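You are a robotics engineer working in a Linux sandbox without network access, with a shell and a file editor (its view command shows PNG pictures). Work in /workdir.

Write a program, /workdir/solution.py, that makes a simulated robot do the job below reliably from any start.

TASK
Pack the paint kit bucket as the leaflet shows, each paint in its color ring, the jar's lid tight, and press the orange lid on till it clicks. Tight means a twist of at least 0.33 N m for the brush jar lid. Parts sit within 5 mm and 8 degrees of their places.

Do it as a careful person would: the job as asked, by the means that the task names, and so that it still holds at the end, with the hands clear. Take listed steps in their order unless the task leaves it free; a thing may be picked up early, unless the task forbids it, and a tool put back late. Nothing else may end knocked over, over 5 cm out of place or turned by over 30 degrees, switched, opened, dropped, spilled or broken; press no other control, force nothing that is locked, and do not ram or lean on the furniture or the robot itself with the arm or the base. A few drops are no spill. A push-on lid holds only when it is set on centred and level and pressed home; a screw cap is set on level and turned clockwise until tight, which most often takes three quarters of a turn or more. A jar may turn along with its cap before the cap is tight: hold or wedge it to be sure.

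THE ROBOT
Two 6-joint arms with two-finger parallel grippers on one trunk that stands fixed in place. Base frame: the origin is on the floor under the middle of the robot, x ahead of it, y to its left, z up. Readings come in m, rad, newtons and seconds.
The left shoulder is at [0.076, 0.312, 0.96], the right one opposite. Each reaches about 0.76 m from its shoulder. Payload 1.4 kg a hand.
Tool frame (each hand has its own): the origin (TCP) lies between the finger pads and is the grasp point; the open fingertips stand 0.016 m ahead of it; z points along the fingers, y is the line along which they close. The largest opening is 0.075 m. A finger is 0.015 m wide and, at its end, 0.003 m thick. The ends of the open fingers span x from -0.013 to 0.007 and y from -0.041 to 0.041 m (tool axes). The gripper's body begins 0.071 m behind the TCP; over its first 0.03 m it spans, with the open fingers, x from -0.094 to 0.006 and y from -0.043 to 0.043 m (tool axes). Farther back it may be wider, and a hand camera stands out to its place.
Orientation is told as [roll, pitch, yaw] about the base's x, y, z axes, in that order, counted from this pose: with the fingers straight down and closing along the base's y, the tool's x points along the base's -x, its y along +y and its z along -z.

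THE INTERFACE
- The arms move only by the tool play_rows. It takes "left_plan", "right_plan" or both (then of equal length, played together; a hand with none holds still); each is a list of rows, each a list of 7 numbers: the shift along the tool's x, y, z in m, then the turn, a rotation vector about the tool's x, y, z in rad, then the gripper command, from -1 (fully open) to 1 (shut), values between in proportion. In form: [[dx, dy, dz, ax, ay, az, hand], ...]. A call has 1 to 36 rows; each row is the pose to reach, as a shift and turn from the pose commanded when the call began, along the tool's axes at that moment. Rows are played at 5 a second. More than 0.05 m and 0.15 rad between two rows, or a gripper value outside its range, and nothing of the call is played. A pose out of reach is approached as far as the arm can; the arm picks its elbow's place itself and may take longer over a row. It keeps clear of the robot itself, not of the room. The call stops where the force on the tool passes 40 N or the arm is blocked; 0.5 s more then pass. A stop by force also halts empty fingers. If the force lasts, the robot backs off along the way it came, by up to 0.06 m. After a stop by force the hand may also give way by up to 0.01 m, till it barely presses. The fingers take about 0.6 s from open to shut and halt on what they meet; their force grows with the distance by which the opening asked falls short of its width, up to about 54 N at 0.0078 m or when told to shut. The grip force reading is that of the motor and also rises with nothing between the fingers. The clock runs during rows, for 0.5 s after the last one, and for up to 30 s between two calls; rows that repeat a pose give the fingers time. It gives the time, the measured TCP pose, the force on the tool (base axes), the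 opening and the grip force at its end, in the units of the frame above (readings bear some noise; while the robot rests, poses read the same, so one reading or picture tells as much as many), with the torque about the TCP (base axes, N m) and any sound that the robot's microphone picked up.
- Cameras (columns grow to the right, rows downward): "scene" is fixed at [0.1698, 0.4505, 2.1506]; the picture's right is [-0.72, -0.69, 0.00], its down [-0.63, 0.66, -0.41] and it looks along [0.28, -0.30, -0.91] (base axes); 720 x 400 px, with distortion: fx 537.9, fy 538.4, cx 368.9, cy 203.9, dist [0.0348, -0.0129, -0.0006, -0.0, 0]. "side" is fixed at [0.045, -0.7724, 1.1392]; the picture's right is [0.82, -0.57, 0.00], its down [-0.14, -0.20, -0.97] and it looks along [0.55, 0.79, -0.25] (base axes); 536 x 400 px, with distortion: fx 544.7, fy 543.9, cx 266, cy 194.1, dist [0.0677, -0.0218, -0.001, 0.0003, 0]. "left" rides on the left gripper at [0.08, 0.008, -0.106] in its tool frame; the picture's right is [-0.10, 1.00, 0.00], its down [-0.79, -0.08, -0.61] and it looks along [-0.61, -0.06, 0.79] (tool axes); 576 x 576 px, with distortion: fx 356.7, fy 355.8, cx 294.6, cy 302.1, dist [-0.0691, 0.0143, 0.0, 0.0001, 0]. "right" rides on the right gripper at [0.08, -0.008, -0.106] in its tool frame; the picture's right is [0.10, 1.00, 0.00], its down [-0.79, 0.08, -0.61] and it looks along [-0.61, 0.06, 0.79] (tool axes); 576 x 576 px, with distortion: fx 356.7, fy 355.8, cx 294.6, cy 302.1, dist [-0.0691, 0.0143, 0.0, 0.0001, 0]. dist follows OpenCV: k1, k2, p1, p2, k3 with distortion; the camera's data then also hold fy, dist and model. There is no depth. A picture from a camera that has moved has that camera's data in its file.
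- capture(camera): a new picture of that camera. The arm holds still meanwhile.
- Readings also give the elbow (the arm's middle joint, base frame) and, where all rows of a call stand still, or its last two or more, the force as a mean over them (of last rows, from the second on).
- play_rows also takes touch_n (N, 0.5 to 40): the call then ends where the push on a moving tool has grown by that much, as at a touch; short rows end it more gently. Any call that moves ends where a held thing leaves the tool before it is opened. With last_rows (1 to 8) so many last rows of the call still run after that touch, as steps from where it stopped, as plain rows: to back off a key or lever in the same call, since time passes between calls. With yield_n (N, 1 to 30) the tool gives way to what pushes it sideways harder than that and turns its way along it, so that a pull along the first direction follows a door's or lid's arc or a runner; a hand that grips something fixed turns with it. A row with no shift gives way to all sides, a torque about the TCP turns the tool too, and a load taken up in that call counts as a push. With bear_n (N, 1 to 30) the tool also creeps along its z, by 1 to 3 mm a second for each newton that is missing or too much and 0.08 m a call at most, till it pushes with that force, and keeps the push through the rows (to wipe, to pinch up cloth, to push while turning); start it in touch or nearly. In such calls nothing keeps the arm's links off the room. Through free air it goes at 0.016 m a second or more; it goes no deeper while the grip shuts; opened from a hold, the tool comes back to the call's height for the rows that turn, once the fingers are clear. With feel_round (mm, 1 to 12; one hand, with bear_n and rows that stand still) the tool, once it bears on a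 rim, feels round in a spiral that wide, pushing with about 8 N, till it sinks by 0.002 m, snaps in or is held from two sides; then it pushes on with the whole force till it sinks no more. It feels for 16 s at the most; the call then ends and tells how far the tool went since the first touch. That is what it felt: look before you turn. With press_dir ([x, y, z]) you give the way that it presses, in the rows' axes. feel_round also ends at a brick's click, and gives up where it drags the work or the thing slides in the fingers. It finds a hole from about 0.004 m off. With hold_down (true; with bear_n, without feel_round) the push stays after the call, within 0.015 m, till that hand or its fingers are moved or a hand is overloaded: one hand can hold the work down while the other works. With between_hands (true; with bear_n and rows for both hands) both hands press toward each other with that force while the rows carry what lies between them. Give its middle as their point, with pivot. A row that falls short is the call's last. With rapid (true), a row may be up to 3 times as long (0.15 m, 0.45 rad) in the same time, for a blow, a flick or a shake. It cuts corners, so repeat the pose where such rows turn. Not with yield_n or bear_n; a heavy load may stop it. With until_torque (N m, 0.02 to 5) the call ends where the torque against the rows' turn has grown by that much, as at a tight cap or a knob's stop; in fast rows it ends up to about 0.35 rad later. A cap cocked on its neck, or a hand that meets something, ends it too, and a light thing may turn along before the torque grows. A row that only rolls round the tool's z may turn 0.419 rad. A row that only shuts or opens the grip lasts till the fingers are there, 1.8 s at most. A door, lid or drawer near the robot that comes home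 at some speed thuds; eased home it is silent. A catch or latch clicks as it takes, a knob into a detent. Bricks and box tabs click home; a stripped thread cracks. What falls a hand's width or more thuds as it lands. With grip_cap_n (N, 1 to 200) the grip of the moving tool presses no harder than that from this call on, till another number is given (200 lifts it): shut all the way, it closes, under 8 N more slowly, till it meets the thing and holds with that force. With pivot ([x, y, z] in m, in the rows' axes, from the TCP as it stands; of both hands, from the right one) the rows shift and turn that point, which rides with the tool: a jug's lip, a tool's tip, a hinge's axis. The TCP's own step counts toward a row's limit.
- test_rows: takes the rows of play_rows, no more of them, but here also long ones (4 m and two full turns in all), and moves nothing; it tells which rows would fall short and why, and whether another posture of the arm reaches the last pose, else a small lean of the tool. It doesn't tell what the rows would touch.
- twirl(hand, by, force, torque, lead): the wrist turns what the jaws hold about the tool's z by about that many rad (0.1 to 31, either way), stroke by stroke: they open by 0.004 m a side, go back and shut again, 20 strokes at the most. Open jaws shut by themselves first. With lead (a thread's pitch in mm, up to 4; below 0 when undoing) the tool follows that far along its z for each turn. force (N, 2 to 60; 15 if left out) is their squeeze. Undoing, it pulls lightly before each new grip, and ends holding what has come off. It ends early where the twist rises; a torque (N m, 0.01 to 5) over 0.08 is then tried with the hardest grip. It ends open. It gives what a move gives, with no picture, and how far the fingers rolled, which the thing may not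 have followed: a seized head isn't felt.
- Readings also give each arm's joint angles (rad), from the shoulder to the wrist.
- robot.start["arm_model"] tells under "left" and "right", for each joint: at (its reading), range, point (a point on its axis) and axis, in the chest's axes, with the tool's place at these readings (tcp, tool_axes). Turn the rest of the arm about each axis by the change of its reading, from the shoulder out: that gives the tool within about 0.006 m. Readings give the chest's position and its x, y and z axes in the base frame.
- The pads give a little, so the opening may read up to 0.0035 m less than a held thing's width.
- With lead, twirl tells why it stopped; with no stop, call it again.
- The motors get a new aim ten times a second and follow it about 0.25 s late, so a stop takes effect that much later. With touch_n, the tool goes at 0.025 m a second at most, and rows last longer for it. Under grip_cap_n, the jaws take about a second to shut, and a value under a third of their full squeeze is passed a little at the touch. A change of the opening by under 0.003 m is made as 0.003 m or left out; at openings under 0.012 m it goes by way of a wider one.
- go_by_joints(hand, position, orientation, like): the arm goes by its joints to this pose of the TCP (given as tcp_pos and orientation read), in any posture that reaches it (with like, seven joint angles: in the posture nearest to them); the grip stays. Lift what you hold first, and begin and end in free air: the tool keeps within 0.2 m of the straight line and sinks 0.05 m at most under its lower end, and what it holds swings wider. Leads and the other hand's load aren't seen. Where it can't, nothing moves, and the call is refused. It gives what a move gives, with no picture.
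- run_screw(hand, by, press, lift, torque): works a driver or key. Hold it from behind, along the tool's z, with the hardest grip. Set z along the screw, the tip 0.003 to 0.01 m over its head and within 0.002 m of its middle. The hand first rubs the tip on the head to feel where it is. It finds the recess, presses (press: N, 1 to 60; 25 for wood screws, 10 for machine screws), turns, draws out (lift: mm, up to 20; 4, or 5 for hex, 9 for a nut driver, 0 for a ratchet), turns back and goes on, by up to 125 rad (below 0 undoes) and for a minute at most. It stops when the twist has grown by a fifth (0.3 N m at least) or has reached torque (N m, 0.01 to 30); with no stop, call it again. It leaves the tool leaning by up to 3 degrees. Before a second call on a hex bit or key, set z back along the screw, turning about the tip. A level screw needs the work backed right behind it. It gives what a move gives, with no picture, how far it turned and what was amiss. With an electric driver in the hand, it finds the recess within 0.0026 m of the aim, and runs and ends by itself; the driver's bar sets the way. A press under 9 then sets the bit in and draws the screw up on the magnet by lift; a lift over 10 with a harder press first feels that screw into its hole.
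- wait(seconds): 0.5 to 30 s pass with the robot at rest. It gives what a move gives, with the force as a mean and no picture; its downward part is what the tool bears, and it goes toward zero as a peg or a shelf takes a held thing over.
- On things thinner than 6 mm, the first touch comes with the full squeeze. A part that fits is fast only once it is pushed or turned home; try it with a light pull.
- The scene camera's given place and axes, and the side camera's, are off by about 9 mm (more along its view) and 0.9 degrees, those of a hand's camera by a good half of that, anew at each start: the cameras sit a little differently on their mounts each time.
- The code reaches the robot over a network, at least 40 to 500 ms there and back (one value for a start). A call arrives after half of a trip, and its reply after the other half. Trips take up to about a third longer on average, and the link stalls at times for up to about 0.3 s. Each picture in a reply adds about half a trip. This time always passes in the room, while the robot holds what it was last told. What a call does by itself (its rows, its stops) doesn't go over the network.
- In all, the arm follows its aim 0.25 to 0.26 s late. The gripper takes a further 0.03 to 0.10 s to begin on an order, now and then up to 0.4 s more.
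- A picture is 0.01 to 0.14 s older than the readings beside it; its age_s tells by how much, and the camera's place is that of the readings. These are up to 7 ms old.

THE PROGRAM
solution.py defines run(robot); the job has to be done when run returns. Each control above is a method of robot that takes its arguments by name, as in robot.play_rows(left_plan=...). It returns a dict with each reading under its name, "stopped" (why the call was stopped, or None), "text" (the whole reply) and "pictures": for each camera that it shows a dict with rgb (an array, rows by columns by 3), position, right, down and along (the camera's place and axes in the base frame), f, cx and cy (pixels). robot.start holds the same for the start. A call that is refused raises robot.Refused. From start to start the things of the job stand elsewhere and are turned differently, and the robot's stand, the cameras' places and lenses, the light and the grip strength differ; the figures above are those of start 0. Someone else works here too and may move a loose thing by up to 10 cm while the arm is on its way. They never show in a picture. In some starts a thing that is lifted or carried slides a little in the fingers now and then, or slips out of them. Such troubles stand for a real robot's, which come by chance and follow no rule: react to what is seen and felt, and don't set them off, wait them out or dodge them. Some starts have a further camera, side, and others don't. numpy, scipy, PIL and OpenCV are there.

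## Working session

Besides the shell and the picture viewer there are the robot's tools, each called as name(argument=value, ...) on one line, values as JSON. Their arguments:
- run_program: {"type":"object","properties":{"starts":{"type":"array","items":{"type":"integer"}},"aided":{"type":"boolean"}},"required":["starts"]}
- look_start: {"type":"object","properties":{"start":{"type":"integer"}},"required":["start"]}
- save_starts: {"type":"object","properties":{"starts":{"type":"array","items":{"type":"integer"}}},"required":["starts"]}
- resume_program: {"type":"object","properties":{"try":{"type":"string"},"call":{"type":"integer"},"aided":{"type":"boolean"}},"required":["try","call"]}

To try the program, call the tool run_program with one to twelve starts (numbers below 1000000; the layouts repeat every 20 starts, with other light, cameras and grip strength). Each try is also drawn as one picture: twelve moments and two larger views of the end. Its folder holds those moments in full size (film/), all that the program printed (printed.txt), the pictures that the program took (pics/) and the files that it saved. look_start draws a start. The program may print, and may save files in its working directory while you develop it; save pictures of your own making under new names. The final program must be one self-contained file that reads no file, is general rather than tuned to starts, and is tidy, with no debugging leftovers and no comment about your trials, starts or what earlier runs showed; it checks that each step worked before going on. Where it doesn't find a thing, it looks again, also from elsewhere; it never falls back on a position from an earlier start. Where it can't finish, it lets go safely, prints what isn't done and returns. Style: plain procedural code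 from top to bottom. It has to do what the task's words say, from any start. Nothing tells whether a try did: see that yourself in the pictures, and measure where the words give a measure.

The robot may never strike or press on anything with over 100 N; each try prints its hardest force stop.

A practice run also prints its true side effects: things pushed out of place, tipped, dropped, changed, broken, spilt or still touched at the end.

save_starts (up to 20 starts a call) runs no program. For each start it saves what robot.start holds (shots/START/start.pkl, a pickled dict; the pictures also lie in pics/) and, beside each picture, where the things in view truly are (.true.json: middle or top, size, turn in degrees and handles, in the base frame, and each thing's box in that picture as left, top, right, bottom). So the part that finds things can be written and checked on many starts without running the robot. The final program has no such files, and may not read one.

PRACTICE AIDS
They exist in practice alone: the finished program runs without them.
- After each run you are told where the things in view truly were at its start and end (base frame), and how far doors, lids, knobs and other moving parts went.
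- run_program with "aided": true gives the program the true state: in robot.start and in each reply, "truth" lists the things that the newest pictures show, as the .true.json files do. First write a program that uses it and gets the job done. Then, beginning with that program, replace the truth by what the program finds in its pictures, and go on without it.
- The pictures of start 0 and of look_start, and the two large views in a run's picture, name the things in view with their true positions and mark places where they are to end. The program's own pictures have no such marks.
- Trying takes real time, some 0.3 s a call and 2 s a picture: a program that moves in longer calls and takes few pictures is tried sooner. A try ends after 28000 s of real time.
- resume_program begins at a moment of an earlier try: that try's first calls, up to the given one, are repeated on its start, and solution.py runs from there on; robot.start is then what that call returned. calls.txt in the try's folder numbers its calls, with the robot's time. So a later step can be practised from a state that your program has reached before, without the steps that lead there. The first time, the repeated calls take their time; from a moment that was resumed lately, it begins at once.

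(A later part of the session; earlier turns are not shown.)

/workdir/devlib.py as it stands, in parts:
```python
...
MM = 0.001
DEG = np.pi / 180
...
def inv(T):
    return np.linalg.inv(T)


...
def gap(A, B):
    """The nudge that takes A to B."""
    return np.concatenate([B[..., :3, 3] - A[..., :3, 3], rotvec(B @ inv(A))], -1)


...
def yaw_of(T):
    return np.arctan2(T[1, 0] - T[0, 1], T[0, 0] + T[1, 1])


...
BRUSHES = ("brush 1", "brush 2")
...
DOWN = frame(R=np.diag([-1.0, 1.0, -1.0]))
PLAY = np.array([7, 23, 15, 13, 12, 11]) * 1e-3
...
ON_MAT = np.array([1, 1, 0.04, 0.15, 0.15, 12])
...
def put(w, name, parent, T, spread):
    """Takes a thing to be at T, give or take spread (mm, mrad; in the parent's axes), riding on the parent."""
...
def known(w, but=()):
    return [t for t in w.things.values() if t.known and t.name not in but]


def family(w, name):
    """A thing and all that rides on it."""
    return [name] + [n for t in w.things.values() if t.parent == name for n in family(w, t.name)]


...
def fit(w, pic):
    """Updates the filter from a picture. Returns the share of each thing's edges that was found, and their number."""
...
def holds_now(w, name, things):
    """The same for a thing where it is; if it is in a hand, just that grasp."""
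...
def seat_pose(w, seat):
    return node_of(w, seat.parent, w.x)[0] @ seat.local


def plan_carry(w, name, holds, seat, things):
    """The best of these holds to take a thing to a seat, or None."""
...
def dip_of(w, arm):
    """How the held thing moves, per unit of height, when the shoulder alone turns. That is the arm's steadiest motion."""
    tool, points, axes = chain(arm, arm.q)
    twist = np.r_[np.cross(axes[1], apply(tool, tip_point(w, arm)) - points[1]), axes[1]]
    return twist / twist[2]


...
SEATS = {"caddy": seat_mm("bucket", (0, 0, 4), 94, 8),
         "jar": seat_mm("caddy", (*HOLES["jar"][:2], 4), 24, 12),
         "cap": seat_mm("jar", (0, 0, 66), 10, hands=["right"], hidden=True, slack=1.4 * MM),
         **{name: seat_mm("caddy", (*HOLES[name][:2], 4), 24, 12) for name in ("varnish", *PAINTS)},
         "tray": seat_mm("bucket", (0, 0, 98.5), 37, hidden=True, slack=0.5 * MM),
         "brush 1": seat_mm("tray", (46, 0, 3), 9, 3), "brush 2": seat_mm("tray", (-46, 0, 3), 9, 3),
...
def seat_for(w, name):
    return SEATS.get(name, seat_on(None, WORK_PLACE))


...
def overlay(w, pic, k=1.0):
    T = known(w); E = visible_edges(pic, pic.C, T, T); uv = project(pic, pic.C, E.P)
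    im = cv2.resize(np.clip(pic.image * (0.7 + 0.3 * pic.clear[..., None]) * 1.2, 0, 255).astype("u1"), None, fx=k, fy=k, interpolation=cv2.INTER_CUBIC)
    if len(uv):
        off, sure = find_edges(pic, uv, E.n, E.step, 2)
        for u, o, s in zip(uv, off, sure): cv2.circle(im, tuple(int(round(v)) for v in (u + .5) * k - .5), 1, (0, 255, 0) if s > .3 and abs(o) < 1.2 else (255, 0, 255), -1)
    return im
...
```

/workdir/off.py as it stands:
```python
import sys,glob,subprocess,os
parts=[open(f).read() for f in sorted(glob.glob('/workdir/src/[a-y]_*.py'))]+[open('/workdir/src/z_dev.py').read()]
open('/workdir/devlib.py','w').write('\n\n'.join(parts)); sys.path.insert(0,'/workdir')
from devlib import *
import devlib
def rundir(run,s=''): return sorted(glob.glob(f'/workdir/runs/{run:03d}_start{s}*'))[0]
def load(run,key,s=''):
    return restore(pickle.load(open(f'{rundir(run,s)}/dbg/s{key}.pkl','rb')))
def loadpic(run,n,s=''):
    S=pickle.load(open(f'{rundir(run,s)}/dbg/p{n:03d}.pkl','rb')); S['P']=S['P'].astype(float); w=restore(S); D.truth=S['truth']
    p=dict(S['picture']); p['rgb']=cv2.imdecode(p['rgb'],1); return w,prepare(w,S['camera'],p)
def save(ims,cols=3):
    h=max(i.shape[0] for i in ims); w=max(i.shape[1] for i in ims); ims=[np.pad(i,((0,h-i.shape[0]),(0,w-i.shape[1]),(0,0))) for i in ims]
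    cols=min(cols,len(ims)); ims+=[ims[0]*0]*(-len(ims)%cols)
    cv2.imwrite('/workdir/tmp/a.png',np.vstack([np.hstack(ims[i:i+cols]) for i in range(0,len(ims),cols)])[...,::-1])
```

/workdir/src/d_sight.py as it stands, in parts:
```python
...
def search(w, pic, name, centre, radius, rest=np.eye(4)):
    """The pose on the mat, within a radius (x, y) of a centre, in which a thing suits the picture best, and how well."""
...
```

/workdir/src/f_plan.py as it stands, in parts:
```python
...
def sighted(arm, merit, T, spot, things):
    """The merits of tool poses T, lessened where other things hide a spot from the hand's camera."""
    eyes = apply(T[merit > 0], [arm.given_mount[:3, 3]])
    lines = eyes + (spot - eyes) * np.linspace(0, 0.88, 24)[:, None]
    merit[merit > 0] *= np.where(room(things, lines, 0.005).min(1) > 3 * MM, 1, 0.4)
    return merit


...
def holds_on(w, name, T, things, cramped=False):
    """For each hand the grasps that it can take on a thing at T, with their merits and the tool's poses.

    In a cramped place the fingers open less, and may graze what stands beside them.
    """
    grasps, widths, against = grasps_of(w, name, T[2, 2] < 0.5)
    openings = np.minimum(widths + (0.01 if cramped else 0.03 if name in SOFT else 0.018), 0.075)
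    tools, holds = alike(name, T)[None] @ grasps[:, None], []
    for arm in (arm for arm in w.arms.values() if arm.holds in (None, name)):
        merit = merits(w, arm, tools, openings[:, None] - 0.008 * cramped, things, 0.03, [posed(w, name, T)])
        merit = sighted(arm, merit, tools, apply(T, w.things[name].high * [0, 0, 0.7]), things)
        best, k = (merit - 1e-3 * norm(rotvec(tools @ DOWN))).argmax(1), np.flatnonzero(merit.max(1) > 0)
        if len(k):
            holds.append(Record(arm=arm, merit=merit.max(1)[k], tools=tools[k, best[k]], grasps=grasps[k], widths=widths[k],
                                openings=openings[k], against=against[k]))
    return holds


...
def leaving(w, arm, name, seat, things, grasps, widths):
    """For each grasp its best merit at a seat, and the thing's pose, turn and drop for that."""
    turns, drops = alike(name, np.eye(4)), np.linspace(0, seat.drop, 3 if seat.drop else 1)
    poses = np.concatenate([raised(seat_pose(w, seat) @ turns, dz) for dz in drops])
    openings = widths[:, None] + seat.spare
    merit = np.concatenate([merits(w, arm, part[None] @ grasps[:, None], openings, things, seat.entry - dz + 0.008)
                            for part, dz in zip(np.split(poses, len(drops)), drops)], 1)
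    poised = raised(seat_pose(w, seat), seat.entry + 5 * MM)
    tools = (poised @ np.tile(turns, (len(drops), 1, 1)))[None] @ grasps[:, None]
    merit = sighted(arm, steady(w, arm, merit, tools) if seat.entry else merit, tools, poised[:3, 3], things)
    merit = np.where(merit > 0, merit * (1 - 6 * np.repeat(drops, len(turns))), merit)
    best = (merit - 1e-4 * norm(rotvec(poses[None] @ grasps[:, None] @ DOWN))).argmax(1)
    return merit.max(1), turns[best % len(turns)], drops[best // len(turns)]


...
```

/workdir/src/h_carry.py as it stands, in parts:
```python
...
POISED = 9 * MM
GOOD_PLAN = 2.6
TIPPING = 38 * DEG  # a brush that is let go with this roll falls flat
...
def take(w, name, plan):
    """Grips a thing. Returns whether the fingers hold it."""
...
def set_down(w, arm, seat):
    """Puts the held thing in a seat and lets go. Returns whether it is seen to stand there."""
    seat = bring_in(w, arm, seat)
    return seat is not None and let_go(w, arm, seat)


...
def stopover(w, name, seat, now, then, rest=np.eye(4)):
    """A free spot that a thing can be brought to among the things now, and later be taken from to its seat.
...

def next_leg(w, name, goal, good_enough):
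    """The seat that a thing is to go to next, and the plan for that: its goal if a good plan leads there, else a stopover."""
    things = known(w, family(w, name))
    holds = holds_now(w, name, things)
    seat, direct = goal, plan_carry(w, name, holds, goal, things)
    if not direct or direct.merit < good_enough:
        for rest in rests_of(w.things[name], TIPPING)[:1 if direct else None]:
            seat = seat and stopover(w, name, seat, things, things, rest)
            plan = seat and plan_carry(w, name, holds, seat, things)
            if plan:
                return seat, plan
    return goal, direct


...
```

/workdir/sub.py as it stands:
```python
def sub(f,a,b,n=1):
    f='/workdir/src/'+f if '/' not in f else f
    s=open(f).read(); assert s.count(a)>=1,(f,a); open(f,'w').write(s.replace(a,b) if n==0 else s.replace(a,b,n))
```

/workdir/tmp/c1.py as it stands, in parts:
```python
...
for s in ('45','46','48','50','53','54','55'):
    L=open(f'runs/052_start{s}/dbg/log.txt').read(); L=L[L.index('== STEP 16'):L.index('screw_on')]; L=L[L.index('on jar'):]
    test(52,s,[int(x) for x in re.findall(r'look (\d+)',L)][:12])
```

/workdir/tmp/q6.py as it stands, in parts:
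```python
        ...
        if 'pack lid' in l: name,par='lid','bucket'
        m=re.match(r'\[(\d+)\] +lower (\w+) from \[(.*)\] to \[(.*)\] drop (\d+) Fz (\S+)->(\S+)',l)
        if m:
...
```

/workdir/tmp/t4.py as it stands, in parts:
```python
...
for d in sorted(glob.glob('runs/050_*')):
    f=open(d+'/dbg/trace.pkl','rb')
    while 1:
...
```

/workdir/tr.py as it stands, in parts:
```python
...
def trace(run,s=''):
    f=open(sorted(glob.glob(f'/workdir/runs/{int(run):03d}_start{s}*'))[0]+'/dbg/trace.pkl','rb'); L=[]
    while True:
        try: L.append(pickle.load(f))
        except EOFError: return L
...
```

```bash
cd /workdir; cat > tmp/x.py <<'E'
from off import *
import re
np.set_printoptions(precision=1)
for run,st in ((58,'75'),(58,'79'),(50,'33'),(50,'34'),(50,'39'),(58,'66'),(58,'70'),(58,'71')):
    L=open(rundir(run,st)+'/dbg/log.txt').read(); L=L[L.index('STEP 24'):L.index('STEP 25')].split('\n')
    tr=[];f=open(rundir(run,st)+'/dbg/trace.pkl','rb')
    try:
        while 1: tr.append(pickle.load(f))
    except EOFError: pass
    tr={t['call']:t for t in tr}
    print('==',run,st); last=None
    for l in L:
        m=re.match(r'\[(\d+)\] +look (\d+) l',l)
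        if m: last=(int(m[1]),int(m[2]))
        if 'lower' in l:
            c,n=last; w,pic=loadpic(run,n,st); fit(w,pic); arm=w.arms['right']; seat=SEATS['tray']
            k=int(re.match(r'\[(\d+)\]',l)[1]); 
            # the descent is the first play after the look with the largest shoulder step
            cs=[i for i in range(c+1,k+1) if i in tr and tr[i]['hand']=='right']
            d=max(cs,key=lambda i:(tr[i]['aims'][-1]-tr[i]['a0'])[1]*(np.abs(np.delete(tr[i]['aims'][-1]-tr[i]['a0'],1)).max()<0.03 and len(tr[i]['aims'])>5))
            t=tr[d]; held=inv(arm.T)@w.things['tray'].T
            rel=lambda T: gap(seat_pose(w,seat),T@held)
            a=rel(t['T0']); b=rel(t['T']); sl=dip_of(w,arm)
            a=a-(a[2]-0.037)*sl
            print('OK ' if 'True' in l else 'x  ',(a*[1e3,1e3,1e3,57,57,57]),'->',b*[1e3,1e3,1e3,57,57,57],'dq',((t['q']-t['q0'])*1e3).round(0),'side',t['side'].round(0), 'lag',((t['a0']-t['q0'])/PLAY).round(1))
E
./r tmp/x.py
```

```text
== 58 75
x   [ 0.4  0.4 37.  -0.5  0.3 -0.2] -> [ 2.4  3.  35.6  0.   0.1 -0.4] dq [  1.  23.  -2. -11.  -1.   6.] side [0. 1. 0. 0. 0. 0.] lag [-0.6  0.1  0.2 -1.9 -0.2  1.3]
x   [ 0.4 -0.1 37.  -0.1  0.3 -0.2] -> [ 0.7  0.7 35.9 -0.1  0.3 -0.3] dq [ 2. 23. -3. -0.  2.  3.] side [0. 1. 0. 0. 0. 0.] lag [-0.5 -0.   0.7 -2.5 -0.2  1.2]
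x   [ 0.1 -0.2 37.  -0.7  0.2 -0.3] -> [ 1.3  2.3 36.6 -0.1 -0.1 -0.5] dq [  2.  24.   0. -10.  -2.   8.] side [0. 1. 0. 0. 0. 0.] lag [-0.6 -0.   0.7 -2.4 -0.4  1.3]
x   [-0.1  0.7 37.  -0.6  0.4  0.1] -> [ 2.   3.8 36.  -0.  -0.1  0. ] dq [  3.  21.   1. -17.  -2.   5.] side [0. 1. 0. 0. 0. 0.] lag [-0.5 -0.   0.7 -2.6 -0.3  1.3]
x   [ 0.5  0.  37.  -0.8  0.6 -0.3] -> [ 4.1  4.1 36.  -0.1 -0.1 -0.1] dq [  0.  25.   0. -25.  -4.  -1.] side [0. 1. 0. 0. 0. 0.] lag [-0.9 -0.   1.1 -3.3 -0.7  0.8]
x   [ 0.2 -0.8 37.  -0.5  0.4 -0.2] -> [ 2.3  1.7 35.4 -0.1 -0.1 -0.1] dq [  3.  23.   5. -21.  -1.  -1.] side [0. 1. 0. 0. 0. 0.] lag [-0.7 -0.1  0.9 -3.  -0.4  0.7]
x   [ 0.2  1.  37.  -0.6  0.2 -0.1] -> [ 1.9  3.9 36.5  0.1 -0.1 -0.2] dq [  2.  26.  -1. -12.  -2.   6.] side [0. 1. 0. 0. 0. 0.] lag [-1.1  0.   0.7 -2.6 -0.7  1. ]
x   [ 0.5  0.3 37.  -0.6  0.6 -0.3] -> [ 2.7  3.1 35.6 -0.   0.2 -0.5] dq [  3.  27.  -0. -15.   1.   7.] side [0. 1. 0. 0. 0. 0.] lag [-0.6  0.   1.2 -3.2 -0.3  1.2]
x   [ 0.5 -0.1 37.  -0.6  0.6 -0.2] -> [ 2.2  2.7 35.7  0.1  0.2 -0.7] dq [  5.  26.  -2. -11.   4.  12.] side [0. 1. 0. 0. 0. 0.] lag [-0.5  0.   0.7 -2.7  0.1  1.4]
x   [ 0.4 -0.2 37.  -0.2  0.3 -0.3] -> [ 3.4  2.7 35.8  0.3 -0.3 -0.3] dq [  2.  25.   2. -23.   2.  -1.] side [0. 1. 0. 0. 0. 0.] lag [-0.5  0.   1.  -3.  -0.   0.7]
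x   [ 0.5  0.1 37.  -0.2  0.1 -0.2] -> [ 3.2  2.4 35.3  0.4 -0.2 -0.6] dq [ -3.  24.  -3. -13.  -1.  13.] side [0. 1. 0. 0. 0. 0.] lag [ 0.7  0.   0.3 -2.2  1.8 -0.9]
x   [ 0.3  0.4 37.  -0.3  0.1 -0.3] -> [ 1.9  2.6 36.4  0.2 -0.2 -0.7] dq [ 2. 21. -2. -9.  1.  9.] side [0. 1. 0. 0. 0. 0.] lag [-0.6 -0.   0.6 -2.4 -0.2  1. ]
OK  [-0.6 -0.4 37.  -0.5  0.6  0. ] -> [ 0.6  0.9 36.2 -0.3  0.5 -0. ] dq [ 1. 21. -3. -5. -0.  2.] side [0. 1. 0. 0. 0. 0.] lag [-0.5  0.   0.7 -2.8 -0.1  0.9]
== 58 79
x   [-0.4 -0.4 37.  -0.   0.2 -0.2] -> [ 0.3 -1.  35.5 -0.5  0.1 -0.1] dq [ 3. 19. -1. -2.  8. -7.] side [0. 1. 0. 0. 0. 0.] lag [-0.9 -0.   0.9 -3.1 -0.5  0.6]
x   [ 0.8  0.5 37.  -0.8  0.6 -0.2] -> [ 4.7  4.3 36.7  0.  -0.1 -0.5] dq [  2.  24.  -3. -19.   2.   8.] side [0. 1. 0. 0. 0. 0.] lag [-0.7 -0.   0.9 -2.6 -0.5  1.4]
x   [-0.7 -0.4 37.  -0.4  0.2 -0.4] -> [ 0.6 -1.2 34.8 -1.   0.1 -0.4] dq [ 3. 22. -5. -0. 10. -8.] side [0. 1. 0. 0. 0. 0.] lag [-1.3 -0.   0.3 -2.4 -0.8  0.7]
x   [ 1.1  0.4 37.  -0.2  0.7 -0.6] -> [ 5.7  3.8 36.4  0.2 -0.2 -0.5] dq [  3.  26.  -3. -23.   5.  -3.] side [0. 1. 0. 0. 0. 0.] lag [-0.4 -0.   1.  -2.9 -0.2  0.6]
x   [ 1.7  0.8 37.  -0.9  1.  -0.4] -> [ 6.4  4.7 36.7 -0.   0.1 -0.6] dq [  1.  31.   0. -26.   3.   4.] side [0. 1. 0. 0. 0. 0.] lag [-0.6 -0.   1.3 -3.2 -0.2  1.1]
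x   [ 0.1 -0.5 37.  -0.6  0.4 -0.3] -> [ 1.5 -1.9 33.9 -1.4  0.3 -0.7] dq [ 5. 25. -6.  2. 16. -2.] side [0. 1. 0. 0. 0. 0.] lag [-0.9  0.   0.4 -2.1 -0.4  1.1]
x   [-0.5 -0.5 37.  -0.2  0.6 -0.4] -> [ 1.  -2.1 34.6 -1.1  0.4 -0.7] dq [ 6. 20. -5.  0. 18. -6.] side [0. 1. 0. 0. 0. 0.] lag [-0.4  0.   0.4 -2.1 -0.   1. ]
x   [ 0.8  0.1 37.  -0.4  0.6 -0.4] -> [ 4.7  3.1 37.1  0.2 -0.2 -0.4] dq [  0.  20.   1. -23.   1.  -2.] side [0. 1. 0. 0. 0. 0.] lag [-0.9 -0.   0.9 -2.8 -0.5  0.8]
x   [ 0.4 -0.5 37.  -1.1  0.7 -0.3] -> [ 4.   2.5 37.2 -0.4  0.  -0.6] dq [  2.  23.  -3. -16.   6.   7.] side [0. 1. 0. 0. 0. 0.] lag [-0.5  0.   0.8 -2.6 -0.4  1.3]
x   [-0.1 -0.1 37.  -0.2  0.5  0. ] -> [ 1.2 -1.3 34.7 -0.9  0.3 -0.2] dq [ 4. 22. -3. -2. 14. -4.] side [0. 1. 0. 0. 0. 0.] lag [-0.8  0.   1.2 -3.  -0.1  1. ]
OK  [ 0.4  0.3 37.  -0.1  0.2 -0.1] -> [-0.1  0.  26.2 -0.9  1.1 -0.1] dq [ 3. 37. -3. -2.  0. -2.] side [0. 1. 0. 0. 0. 0.] lag [-1.1  0.   0.5 -2.4 -0.3  0.9]
== 50 33
x   [-0.   0.3 37.  -0.4  0.5 -0.2] -> [-0.1 -0.2 34.4 -0.8  0.7 -0.1] dq [ 2. 21. -2.  2.  2. -2.] side [0. 1. 0. 0. 0. 0.] lag [-0.7  0.   0.  -1.8 -0.2  1.3]
x   [-0.4  0.  37.  -0.4  0.3 -0.5] -> [ 0.4 -0.9 34.9 -0.8  0.3 -0.5] dq [ 1. 17. -0. -3.  6. -4.] side [0. 1. 0. 0. 0. 0.] lag [-1.2 -0.1  0.5 -2.3 -0.7  0.9]
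x   [-1.3  0.8 37.  -0.2  0.1 -0.1] -> [-0.9  1.2 37.  -0.1  0.  -0.2] dq [ 4. 20.  0. -2.  1.  2.] side [0. 1. 0. 0. 0. 0.] lag [-0.7 -0.   0.8 -2.4 -0.3  1.2]
x   [-0.2  1.7 37.  -0.6 -0.1  0.1] -> [ 1.5  4.  37.1 -0.1 -0.4  0.2] dq [ 0. 19. -2. -9. -3.  1.] side [0. 1. 0. 0. 0. 0.] lag [-1.2  0.   0.8 -2.7 -0.4  1.1]
x   [ 2.5 -0.2 37.   0.1  0.1 -0.2] -> [ 3.9  0.2 36.   0.  -0.2 -0.2] dq [ 1. 22.  1. -9.  3. -3.] side [0. 1. 0. 0. 0. 0.] lag [-1.   0.   0.5 -2.3 -0.6  0.9]
x   [-0.3 -1.6 37.  -0.   0.3 -0.2] -> [ 1.  -3.1 35.4 -0.6  0.1 -0.4] dq [ 4. 23. -1. -2. 11. -2.] side [0. 1. 0. 0. 0. 0.] lag [-1.2 -0.   1.  -2.6 -0.4  0.8]
x   [-1.5  2.2 37.  -0.1  0.2 -0.4] -> [-0.6  3.  36.5  0.1 -0.  -0.4] dq [ 1. 14.  2. -7.  0. -1.] side [0. 1. 0. 0. 0. 0.] lag [-1.  -0.   0.6 -2.1 -0.6  1.1]
x   [ 3.1  1.9 37.  -0.5  0.5 -0.3] -> [ 6.3  4.8 36.4  0.1 -0.2 -0.1] dq [  1.  22.   5. -24.  -2.  -4.] side [0. 1. 0. 0. 0. 0.] lag [-1.   0.   0.9 -2.9 -0.5  0.9]
x   [ 2.4 -1.7 37.  -0.3  0.6 -0.5] -> [ 5.3 -0.  36.2  0.   0.  -0.5] dq [  0.  19.   3. -18.   2.  -2.] side [0. 1. 0. 0. 0. 0.] lag [-1.1 -0.   0.4 -2.2 -0.5  0.8]
x   [-1.9 -1.6 37.  -0.6  0.9 -0.7] -> [-1.2 -0.2 36.2 -0.4  0.9 -0.6] dq [ 1. 19. -0. -5. -3.  1.] side [0. 1. 0. 0. 0. 0.] lag [-1.  -0.1  0.4 -2.3 -0.4  0.7]
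OK  [ 1.  -0.4 37.  -0.1 -0.  -0.1] -> [-0.1 -1.2 25.4 -0.9  0.9 -0.2] dq [ 1. 43. -1. -1.  3.  2.] side [0. 1. 0. 0. 0. 0.] lag [ 1.5 -0.   0.5 -2.1  1.9 -0.7]
== 50 34
x   [-0.2 -0.5 37.  -0.1 -0.1 -0. ] -> [-0.3 -0.9 35.8 -0.3 -0.  -0.1] dq [ 3. 15. -1.  2.  3. -1.] side [0. 1. 0. 0. 0. 0.] lag [-1.2  0.   0.6 -2.2 -0.6  1. ]
x   [ 0.9  0.3 37.  -0.4  0.4 -0.7] -> [ 2.5  2.4 36.5  0.   0.1 -0.5] dq [  1.  21.   4. -15.  -3.  -2.] side [0. 1. 0. 0. 0. 0.] lag [-1.4 -0.1  0.9 -2.4 -0.9  0.1]
x   [-1.4  0.4 37.  -0.6  0.4 -0.3] -> [-0.8  2.  36.8 -0.3  0.4 -0.1] dq [ 0. 21. -1. -5. -5. -1.] side [0. 1. 0. 0. 0. 0.] lag [-1.6 -0.   0.7 -2.3 -1.1  0.5]
x   [-0.   2.7 37.  -0.7 -0.   0. ] -> [ 1.2  5.5 37.  -0.  -0.2 -0. ] dq [ 1. 21. -1. -9. -6.  5.] side [0. 1. 0. 0. 0. 0.] lag [-1.4  0.   0.7 -2.3 -0.9  1. ]
x   [ 2.6 -0.1 37.  -0.5  0.5 -0.4] -> [ 4.9  2.3 36.4 -0.   0.1 -0.3] dq [  2.  21.   1. -16.  -2.  -0.] side [0. 1. 0. 0. 0. 0.] lag [-1.4  0.   0.8 -2.6 -0.8  0.5]
x   [ 0.9 -1.8 37.  -0.4  0.4 -0.3] -> [ 1.9 -3.7 34.5 -1.2  0.1 -0.4] dq [ 7. 23.  3. -5. 16. -5.] side [0. 1. 0. 0. 0. 0.] lag [-1.3 -0.1  1.1 -2.8 -0.6  0.5]
x   [-2.4  1.4 37.  -0.3  0.6 -0.4] -> [-2.   1.7 37.  -0.3  0.5 -0.3] dq [ 2. 18.  1. -3.  1. -2.] side [0. 1. 0. 0. 0. 0.] lag [-1.3 -0.1  0.8 -2.8 -0.5  0.4]
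x   [ 2.3  2.1 37.  -1.   0.3  0. ] -> [ 4.2  5.1 37.9 -0.3 -0.1  0.1] dq [  1.  22.  -1. -12.  -5.   1.] side [0. 1. 0. 0. 0. 0.] lag [-1.7  0.   1.  -2.9 -0.9  0.6]
x   [ 2.4 -2.4 37.  -0.4  0.5 -0.2] -> [ 5.2 -0.6 36.8 -0.  -0.2 -0.2] dq [  3.  20.   4. -19.   5.  -1.] side [0. 1. 0. 0. 0. 0.] lag [-1.4 -0.   0.6 -2.6 -0.5  0.6]
x   [-1.7 -1.8 37.  -0.5  0.5  0. ] -> [-1.4 -0.8 36.7 -0.3  0.5  0.1] dq [ 2. 20. -1. -3. -2.  1.] side [0. 1. 0. 0. 0. 0.] lag [-1.4 -0.   0.9 -2.7 -0.8  0.8]
x   [-0.4 -0.5 37.  -0.3  0.4 -0. ] -> [-0.1 -1.1 34.8 -0.5  0.4 -0.2] dq [ 0. 21.  0. -2.  5.  1.] side [0. 1. 0. 0. 0. 0.] lag [ 0.3  0.1  0.9 -2.9  1.5 -1.2]
x   [-0.7  0.8 37.  -0.3  0.4 -0.2] -> [-0.3  1.5 36.6 -0.   0.3 -0.4] dq [ 1. 16.  4. -7. -0.  4.] side [0. 1. 0. 0. 0. 0.] lag [-1.7 -0.   0.9 -2.9 -0.7  0.5]
OK  [-2.7  0.  37.  -0.8  0.5 -0.4] -> [-1.9  0.5 37.7 -0.7  0.2 -0.4] dq [ 2. 20. -0. -4.  1. -1.] side [0. 1. 0. 0. 0. 0.] lag [-1.4  0.1  0.9 -2.9 -0.8  0.5]
== 50 39
x   [-0.   0.8 37.  -0.3  0.5 -0.4] -> [ 3.2  2.9 36.9  0.  -0.1 -0.5] dq [ -1.  19.  -2. -15.   3.   1.] side [0. 1. 0. 0. 0. 0.] lag [ 1.3  0.   0.8 -2.8  1.7 -0.9]
x   [ 0.6 -0.4 37.  -0.5  0.5 -0.4] -> [ 2.3  0.6 37.6 -0.3  0.1 -0.4] dq [ 2. 14.  0. -8.  3. -1.] side [0. 1. 0. 0. 0. 0.] lag [-0.8  0.   0.8 -2.8 -0.7  1.2]
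x   [-1.6 -0.4 37.  -0.5  0.7 -0.2] -> [ 0.1  1.1 37.  -0.3  0.5 -0.4] dq [ 2. 24. -7. -1.  1.  5.] side [0. 1. 0. 0. 0. 0.] lag [-0.7 -0.   0.6 -2.3 -0.3  1.1]
x   [-0.2  1.7 37.  -0.4  0.7 -0.3] -> [ 3.1  4.5 36.7  0.1  0.  -0.4] dq [  2.  23.  -1. -18.   2.   0.] side [0. 1. 0. 0. 0. 0.] lag [-0.9 -0.   0.9 -2.9 -0.5  0.9]
x   [ 2.2  0.6 37.  -0.7  0.4 -0.2] -> [ 6.   4.5 36.4  0.1 -0.3 -0.4] dq [  2.  25.  -3. -20.   0.   6.] side [0. 1. 0. 0. 0. 0.] lag [-0.7 -0.   1.  -3.  -0.4  1.4]
x   [ 0.3 -1.3 37.  -0.6  0.4 -0.3] -> [ 1.6 -2.4 34.2 -1.2  0.3 -0.6] dq [ 4. 27. -4.  0. 12. -1.] side [0. 1. 0. 0. 0. 0.] lag [-0.8  0.   0.4 -2.4 -0.4  1.3]
x   [-1.3  1.5 37.  -0.3  1.  -0.5] -> [-0.1  2.6 36.7  0.1  0.7 -0.7] dq [ 1. 22.  1. -7.  2.  5.] side [0. 1. 0. 0. 0. 0.] lag [-0.8 -0.1  1.  -3.2 -0.3  1.1]
x   [ 1.4  1.9 37.  -0.5  0.5 -0.5] -> [ 4.5  4.8 36.4  0.2 -0.1 -0.8] dq [  1.  24.  -1. -17.   2.   7.] side [0. 1. 0. 0. 0. 0.] lag [-0.7 -0.   0.7 -2.7 -0.2  1.3]
x   [ 1.9 -1.5 37.  -0.7  0.8 -0.5] -> [ 6.5  2.4 37.1 -0.1 -0.1 -0.4] dq [  1.  29.  -1. -26.   1.  -1.] side [0. 1. 0. 0. 0. 0.] lag [-1.1 -0.   1.2 -3.5 -0.8  1. ]
x   [-2.5 -2.1 37.  -0.6  0.3 -0.2] -> [-0.9 -0.3 36.1 -0.2  0.1 -0.5] dq [ 2. 18. -6. -4.  2.  8.] side [0. 1. 0. 0. 0. 0.] lag [-0.9  0.   0.6 -2.2 -0.2  1.1]
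OK  [ 0.3 -0.1 37.  -0.2  0.2 -0.5] -> [-0.1 -0.5 25.4 -1.1  1.  -0.6] dq [ 1. 42. -2. -4.  2.  2.] side [0. 1. 0. 0. 0. 0.] lag [ 1.3  0.   1.  -3.1  2.  -1.1]
== 58 66
OK  [-0.2 -0.2 37.  -0.6  0.5 -0.3] -> [-0.3 -0.7 26.8 -1.2  1.2 -0.4] dq [-1. 38.  1. -7.  1.  1.] side [0. 1. 0. 0. 0. 0.] lag [ 0.5 -0.   1.  -2.8  2.1 -0.5]
== 58 70
x   [ 0.4  0.1 37.  -0.1  0.3 -0.3] -> [ 1.1  0.6 36.7 -0.1  0.1 -0.3] dq [ 3. 19.  1. -4.  2. -1.] side [0. 1. 0. 0. 0. 0.] lag [-0.6  0.   0.4 -2.2 -0.4  1.1]
x   [ 0.6 -0.2 37.  -0.2  0.1 -0.1] -> [ 0.9 -1.  35.7 -0.6  0.1  0. ] dq [ 3. 23. -0. -0.  7. -7.] side [0. 1. 0. 0. 0. 0.] lag [-0.9 -0.1  0.3 -2.1 -0.7  1.1]
OK  [-0.4  0.4 37.  -0.6  0.7 -0.1] -> [-1.   1.  35.8 -0.3  0.6  0. ] dq [  1.  18.  11. -12.  -5.  -2.] side [0. 1. 0. 0. 0. 0.] lag [-1.1 -0.   1.5 -3.  -1.   0.9]
== 58 71
OK  [ 0.3 -0.1 37.   0.1  0.1  0. ] -> [-0.4 -0.8 26.1 -0.6  1.  -0.1] dq [ 2. 39.  2. -6.  2.  1.] side [0. 1. 0. 0. 0. 0.] lag [-1.   0.1  0.4 -1.8 -0.4  1. ]
```

```bash
cd /workdir; grep -n "def vacant" -A12 src/*.py; cat > tmp/x.py <<'E'
from off import *
import devlib
orig=devlib.sighted
def mk(f):
    def sighted(arm, merit, T, spot, things):
        m0=merit.copy(); m=orig(arm,merit,T,spot,things)
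        return np.where((m0>0)&(m<m0),m0*f,m)
    return sighted
for st in ('66','70','74','75','78','79'):
    o=st+': '
    for k in range(13,29):
        try: w=load(58,k,st)
        except FileNotFoundError: break
        name=(['bucket']+list(SEATS))[k-13]
        th=known(w,family(w,name)); r=[]
        for f in (0.4,0.02):
            devlib.sighted=mk(f)
            p=plan_carry(w,name,holds_now(w,name,th),seat_for(w,name),th); r.append(round(p.merit,1) if p else None)
        o+=f'{name} {r[0]}'+(f'->{r[1]}' if r[0]!=r[1] else '')+'; '
    print(o)
E
time ./r tmp/x.py
```

```text
src/d_sight.py:308:def vacant(w, name, P, need=0.01):
src/d_sight.py-309-    """Whether the points P lie on or near the mat, and no other thing stands on them."""
src/d_sight.py-310-    mat = w.things["mat"]
src/d_sight.py-311-    near = (np.abs(apply(inv(mat.T), P)[..., :2]) < mat.high[:2] + 0.06).all(-1) | (not mat.known)
src/d_sight.py-312-    return near & (room(known(w, ["mat", *family(w, name)]), P * [1, 1, 0] + 6 * MM * Z) > need)
src/d_sight.py-313-
src/d_sight.py-314-
src/d_sight.py-315-def search(w, pic, name, centre, radius, rest=np.eye(4)):
src/d_sight.py-316-    """The pose on the mat, within a radius (x, y) of a centre, in which a thing suits the picture best, and how well."""
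src/d_sight.py-317-    probe, C = whole(w, name), pic.C
src/d_sight.py-318-    size = norm(np.ptp(apply(rest, probe.skin), axis=0)[:2]) / 2
src/d_sight.py-319-    pixel = norm(np.r_[centre, 0] - C[:3, 3]) / pic.K[0, 0]
src/d_sight.py-320-    pitch = 4 * MM if size < 0.06 else 6 * MM if size < 0.2 else 10 * MM
66: bucket 5.2; caddy 5.0; jar 4.3; cap None; varnish 4.7; yellow 4.5; orange 4.8; red 3.7; purple 3.4->2.5; blue 4.5; green 4.7; tray 4.8; brush 1 4.1; brush 2 4.4; dauber 1 5.5; dauber 2 5.6; 
70: bucket 5.2; caddy 5.3; jar 4.6; cap 3.8; varnish 4.7; yellow 4.7; orange 5.0; red 3.5->2.9; purple 3.4->2.5; blue 4.6; green 4.7; tray 5.1; brush 1 4.2; brush 2 4.6; dauber 1 5.3; dauber 2 5.5; 
74: bucket 5.2; caddy 5.3; jar 4.4; cap 4.2; varnish 4.8; yellow 4.7; orange 5.0; red 3.6->3.3; purple 3.4; blue 4.5; green 4.7; tray 5.2; brush 1 4.2; brush 2 4.6; dauber 1 5.6; dauber 2 5.5; 
75: bucket 5.2; caddy 5.3; jar 4.6; cap 4.4; varnish 4.6; yellow 4.8; orange 5.0; red 3.6->3.2; purple 3.8; blue 4.3; green 4.6; tray 4.8; brush 1 3.9; brush 2 4.4; dauber 1 5.4; dauber 2 5.4; 
78: bucket 5.2; caddy 5.1; jar 4.4; cap 2.7->2.2; 
79: bucket 5.2; caddy 5.3; jar 4.6; cap 4.3; varnish 4.5; yellow 4.8; orange 4.9; red 3.5->2.7; purple 3.4->2.5; blue 4.5; green 4.5; tray 4.8; brush 1 3.9; brush 2 4.4; dauber 1 5.5; dauber 2 5.5; 
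real	0m52.739s
user	0m49.752s
sys	0m3.072s
```

```bash
cd /workdir; python - <<'E'
from sub import sub
sub('src/f_plan.py','''def sighted(arm, merit, T, spot, things):
    """The merits of tool poses T, lessened where other things hide a spot from the hand's camera."""''','''def sighted(arm, merit, T, spot, things, share):
    """The merits of tool poses T, lessened to a share where other things hide a spot from the hand's camera."""''')
sub('src/f_plan.py','''.min(1) > 3 * MM, 1, 0.4)''','''.min(1) > 3 * MM, 1, share)''')
sub('src/f_plan.py','''w.things[name].high * [0, 0, 0.7]), things)''','''w.things[name].high * [0, 0, 0.7]), things, 0.02)''')
sub('src/f_plan.py','''poised[:3, 3], things)
    merit = np.where''','''poised[:3, 3], things, 0.4)
    merit = np.where''')
sub('src/h_carry.py','GOOD_PLAN = 2.6','GOOD_PLAN = 2.75')
E
sed -n '/^def carry/,$p' src/h_carry.py
cat > tmp/x.py <<'E'
from off import *
for st in ('66','70','74','75','78','79'):
    o=st+': '
    for k in range(13,29):
        try: w=load(58,k,st)
        except FileNotFoundError: break
        name=(['bucket']+list(SEATS))[k-13]
        th=known(w,family(w,name))
        p=plan_carry(w,name,holds_now(w,name,th),seat_for(w,name),th)
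        o+=f'{name} {p and round(p.merit,1)}; '
    print(o)
w=load(58,16,'78'); seat,plan=next_leg(w,'cap',SEATS['cap'],GOOD_PLAN); print(seat.local[:3,3]*1e3, plan.merit, np.arccos(-plan.tool[2,2])/DEG, yaw_of(plan.tool@DOWN)/DEG)
E
time ./r tmp/x.py
```

```text
def carry(w, name, choose_seat):
    """Brings a thing to the seat that choose_seat gives, by way of a free spot where no hand can do it in one go."""
    refusals = 0
    for attempt in range(10):
        settle_doubts(w)
        goal = choose_seat(w, name)
        if seated(w, name, goal):
            return
        seat, plan = next_leg(w, name, goal, GOOD_PLAN if attempt == 0 else 0)
        if not plan or plan.arm.holds and refusals > 1:
            break
        if (plan.arm.holds or take(w, name, plan)) and set_down(w, plan.arm, seat) and seat is goal and not seat.parent:
            return
        refusals = refusals + 1 if plan.arm.holds else 0
    raise RuntimeError(f"the {name} could not be brought to its place")
66: bucket 5.2; caddy 5.0; jar 4.3; cap None; varnish 4.7; yellow 4.5; orange 4.8; red 3.7; purple 3.4; blue 4.5; green 4.7; tray 4.8; brush 1 4.1; brush 2 4.4; dauber 1 5.5; dauber 2 5.6; 
70: bucket 5.2; caddy 5.3; jar 4.6; cap 3.8; varnish 4.7; yellow 4.7; orange 5.0; red 3.5; purple 3.4; blue 4.6; green 4.7; tray 5.1; brush 1 4.2; brush 2 4.6; dauber 1 5.3; dauber 2 5.5; 
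74: bucket 5.2; caddy 5.3; jar 4.4; cap 4.2; varnish 4.8; yellow 4.7; orange 5.0; red 3.6; purple 3.4; blue 4.5; green 4.7; tray 5.2; brush 1 4.2; brush 2 4.6; dauber 1 5.6; dauber 2 5.5; 
75: bucket 5.2; caddy 5.3; jar 4.6; cap 4.4; varnish 4.6; yellow 4.8; orange 5.0; red 3.6; purple 3.8; blue 4.3; green 4.6; tray 4.8; brush 1 3.9; brush 2 4.4; dauber 1 5.4; dauber 2 5.4; 
78: bucket 5.2; caddy 5.1; jar 4.4; cap 2.2; 
79: bucket 5.2; caddy 5.3; jar 4.6; cap 4.3; varnish 4.5; yellow 4.8; orange 4.9; red 3.5; purple 3.4; blue 4.5; green 4.5; tray 4.8; brush 1 3.9; brush 2 4.4; dauber 1 5.5; dauber 2 5.5; 
[ 468.3 -367.6    0. ] 4.254027495288105 29.999751174139096 -90.12446921135918
real	0m32.019s
user	0m30.552s
sys	0m1.644s
```

```bash
cd /workdir; python - <<'E'
from sub import sub
sub('src/h_carry.py','''    if not direct or direct.merit < good_enough:''','''    if not direct or direct.merit < good_enough and not direct.arm.holds:''')
sub('src/h_carry.py','''    """Brings a thing to the seat that choose_seat gives, by way of a free spot where no hand can do it in one go."""
    refusals = 0
    for attempt in range(10):''','''    """Brings a thing to the seat that choose_seat gives. Each failure makes it readier to go by way of a stopover."""
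    refusals, good_enough = 0, GOOD_PLAN
    for _ in range(10):''')
sub('src/h_carry.py','''GOOD_PLAN if attempt == 0 else 0)''','''good_enough)''')
sub('src/h_carry.py','''        if (plan.arm.holds or take(w, name, plan)) and set_down(w, plan.arm, seat) and seat is goal and not seat.parent:
            return
        refusals = refusals + 1 if plan.arm.holds else 0
''','''        moved = (plan.arm.holds or take(w, name, plan)) and set_down(w, plan.arm, seat)
        if moved and seat is goal and not seat.parent:
            return
        refusals = refusals + 1 if plan.arm.holds else 0
        good_enough = GOOD_PLAN - 1 if moved else good_enough + 0.4
''')
E
sed -n '/^def agreement/,$p' src/d_sight.py; sed -n 11,30p runs/058_start72/dbg/log.txt | cut -c1-200
```

```text
def agreement(pic, thing, others, grey):
    """How well a thing's edges and colours show in a picture: near 0 if it isn't there, over 1 if it plainly is."""
    C = pic.C
    edges, patch = visible_edges(pic, C, [thing], [thing, *others], 150), patches(pic, C, thing, others)
    if len(edges.who) < 12:
        return 0.0
    offset, sure = find_edges(pic, project(pic, C, edges.P), edges.n, edges.step, 2)
    share = (sure / (1 + (offset / 1.5) ** 4)).mean()
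    return 2 * share if thing.name in ("mat", "bucket") else share + presence(pic, C, patch.P[None], patch, grey)[0]
[13]   look 6 r all 0.92 low:
[14]   look 7 r all 0.92 low:
[14] hunt -> None
[14] hunt brush 1
[16]   look 8 r all 0.93 low:
[16] locate -> []
[17]   look 9 r all 0.92 low:
[17] hunt -> None
[17] take brush 1 at [504.3 -14.3  -0. ] right merit 4.9 lean 22 bearing 90
[20]   look 10 r all 0.76 low: | brush 1 0.56/41
[22]   look 11 r all 0.77 low: | brush 1 0.56/45
[24]   shut 14.6
[24] take -> True
[24] set brush 1 w 14.6 on None [ 454.6 -436.1    0. ]
[28]   look 12 r all 0.80 low: | brush 1 0.80/41
[31]   look 13 r all 0.84 low: | brush 1 0.63/40
[33]   lower True from [ 0.5 -0.4 -0.9] to [ 2.4 -0.7  1.9] q2 1.94 drop 0 Fz 1.2->6.9
[37]   look 14 r all 0.77 low: | brush 1 0.82/86
[37] set_down -> True
[37] == STEP 1 clea brush 2 real 528
```

```bash
cd /workdir; sed -n '/^def search/,/^def agreement/p' src/d_sight.py; cat > tmp/x.py <<'E'
from off import *
w=load(58,0,'72'); pics=[]
for n in (4,5):
    v,pic=loadpic(58,n,'72'); fit(v,pic); pics.append((v,pic))
ims=[]
for v,pic in pics:
    mat=v.things['mat']; c,r=mat.T[:2,3],np.abs(mat.T[:2,:2])@mat.high[:2]
    s,T=search(v,pic,'brush 1',c,r); print(s,T[:3,3]*1e3,yaw_of(T)/DEG)
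    put(v,'brush 1',None,T,5*ON_MAT)
    s,T=search(v,pic,'brush 2',c,r); print(s,T[:3,3]*1e3,yaw_of(T)/DEG)
    s2,T2=search(v,pic,'brush 2',(0.45,-0.01),np.array([.02,.02])); print(' near',s2,T2[:3,3]*1e3,yaw_of(T2)/DEG)
    put(v,'brush 2',None,T,5*ON_MAT)
    ims.append(overlay(v,pic))
save(ims)
for n in BRUSHES: print(w.things[n].T[:3,3]*1e3, yaw_of(w.things[n].T)/DEG)
E
./r tmp/x.py
```

```text
def search(w, pic, name, centre, radius, rest=np.eye(4)):
    """The pose on the mat, within a radius (x, y) of a centre, in which a thing suits the picture best, and how well."""
    probe, C = whole(w, name), pic.C
    size = norm(np.ptp(apply(rest, probe.skin), axis=0)[:2]) / 2
    pixel = norm(np.r_[centre, 0] - C[:3, 3]) / pic.K[0, 0]
    pitch = 4 * MM if size < 0.06 else 6 * MM if size < 0.2 else 10 * MM
    width = max(1.5, round(0.8 * pitch / pixel))
    period = 2 * np.pi / (symmetry(name) if rest[2, 2] > 0.9 else 1)
    yaws = yaw_of(probe.T) + np.arange(-period / 2, period / 2, 2 * pitch / size) if period > 1 else [0.0]
    tiles = np.ceil(2 * np.array(radius) / (min(60 * pixel, 0.2) * (1 if size < 0.045 else 3)))
    anchors = [c + (np.arange(m) + 0.5 - m / 2) * 2 * r / m for c, r, m in zip(centre, radius, tiles)]
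    shifts = np.stack(np.meshgrid(*[np.arange(-r, r, pitch) for r in radius / tiles], [0]), -1).reshape(-1, 3)
    others, grey, found = known(w, family(w, name)), grey_of(w, pic), []
    for anchor in np.stack(np.meshgrid(*anchors, [0]), -1).reshape(-1, 3):
        free = shifts[vacant(w, name, anchor + shifts) | (rest[2, 3] > 0.03)]
        for yaw in yaws if len(free) else ():
            probe.T = frame(anchor) @ spin(Z, yaw) @ rest
            edges = visible_edges(pic, C, [probe], [probe], 40 if size < 0.06 else 70)
            if len(edges.who) > 12:
                like = likeness(pic, C, edges.P + free[:, None], edges, width)
                k, patch = np.argsort(-like)[:40], patches(pic, C, probe)
                like = like[k] + presence(pic, C, patch.P + free[k, None], patch, grey) * (name != "mat")
                rival = np.where(norm(free[k] - free[k[like.argmax()]]) > 0.02, like, -9).argmax()
                found += [(like[i], frame(free[k[i]]) @ probe.T) for i in {like.argmax(), rival}]
    best = -9, None
    for _, probe.T in sorted(found, key=lambda f: -f[0])[:10]:
        G = follow((np.eye(4), np.zeros((6, 6))), probe.T, np.arange(6), np.zeros(6))[1] * [1, 1, 0, 0, 0, 1 / size] * pitch
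        probe.T = suited(w, pic, probe, others, G)
        in_view = sample(pic.clear, project(pic, C, apply(probe.T, probe.skin))).mean()
        best = max(best, (min(1, in_view / 0.7) * agreement(pic, probe, others, grey), probe.T), key=lambda f: f[0])
    return best


def suited(w, pic, thing, others, G):
    """A thing's pose, nudged to suit a picture by about as much as the twists in the columns of G."""
    edges = visible_edges(pic, pic.C, [thing], [thing, *others], 120)
    twist = best_twist(w, pic, pic.C, edges, G @ G.T) if len(edges.who) > 12 else np.zeros(6)
    return nudged(thing.T, np.r_[twist[:3] + np.cross(twist[3:], thing.T[:3, 3]), twist[3:]])


def agreement(pic, thing, others, grey):
0.14012074054455012 [506.1 -83.7   0. ] 5.648085722028837
0.10710351780523346 [ 406.3 -107.3    0. ] 54.1128518370906Traceback (most recent call last):
  File "<stdin>", line 11, in <module>
TypeError: 'NoneType' object is not subscriptable
```

View /workdir/tmp/a.png

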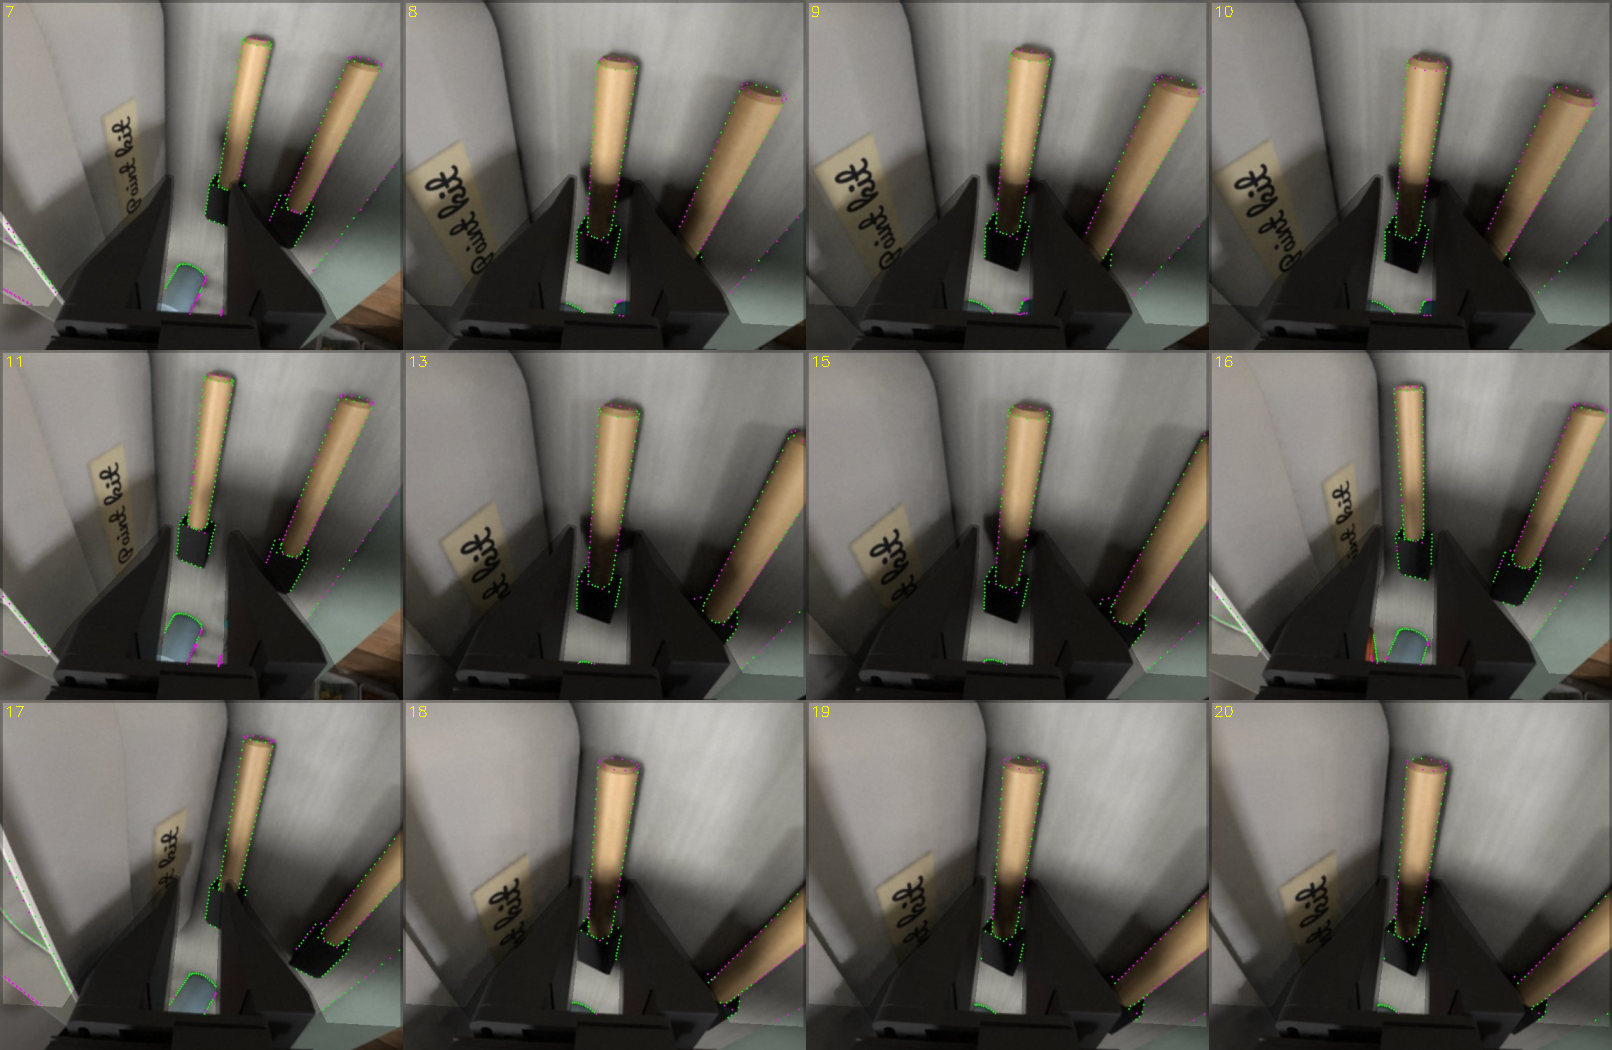

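```bash
cd /workdir; cat > tmp/x.py <<'E'
from off import *
w=load(58,0,'72'); pics=[]
for n in (3,5):
    v,pic=loadpic(58,n,'72'); fit(v,pic); pics.append((v,pic))
ims=[]
for v,pic in pics:
    mat=v.things['mat']; c,r=mat.T[:2,3],np.abs(mat.T[:2,:2])@mat.high[:2]
    s,T=search(v,pic,'brush 1',c,r); print(s,T[:3,3]*1e3,yaw_of(T)/DEG)
    put(v,'brush 1',None,T,5*ON_MAT)
    s,T=search(v,pic,'brush 2',c,r); print(s,T[:3,3]*1e3,yaw_of(T)/DEG)
    for cx in (0.45,0.505):
        s2,T2=search(v,pic,'brush 2',(cx,-0.01),np.array([.02,.02])); print(' near',s2,T2 is not None and (T2[:3,3]*1e3,yaw_of(T2)/DEG))
    put(v,'brush 2',None,T,5*ON_MAT)
    ims.append(overlay(v,pic))
save(ims)
for n in BRUSHES: print(w.things[n].T[:3,3]*1e3, yaw_of(w.things[n].T)/DEG)
E
./r tmp/x.py
```

```text
1.107405347702154 [447.  -14.6   0. ] -1.485060889887471
1.1970323798243088 [502.5 -15.4   0. ] -1.396064065782197
 near 0.449162206108827 (array([478.4,  -9.4,   0. ]), np.float64(-27.231029591407484))
 near 1.19466963284127 (array([502.7, -15. ,   0. ]), np.float64(-0.6500871246422775))
1.1558994758989898 [451.7 -10.7   0. ] -0.2744670625894255
1.2092169459813906 [506.8 -11.4   0. ] 0.2450503945649595
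 near 0.4820826182226262 (array([451.3,  -9.8,   0. ]), np.float64(-0.24858648875336628))
 near 1.1932658324368015 (array([506.7, -11.7,   0. ]), np.float64(0.3466919430755372))
[507.4  -5.6   0. ] 5.7848605572214495
[493.7 -11.8   0. ] -8.448000060260494
```

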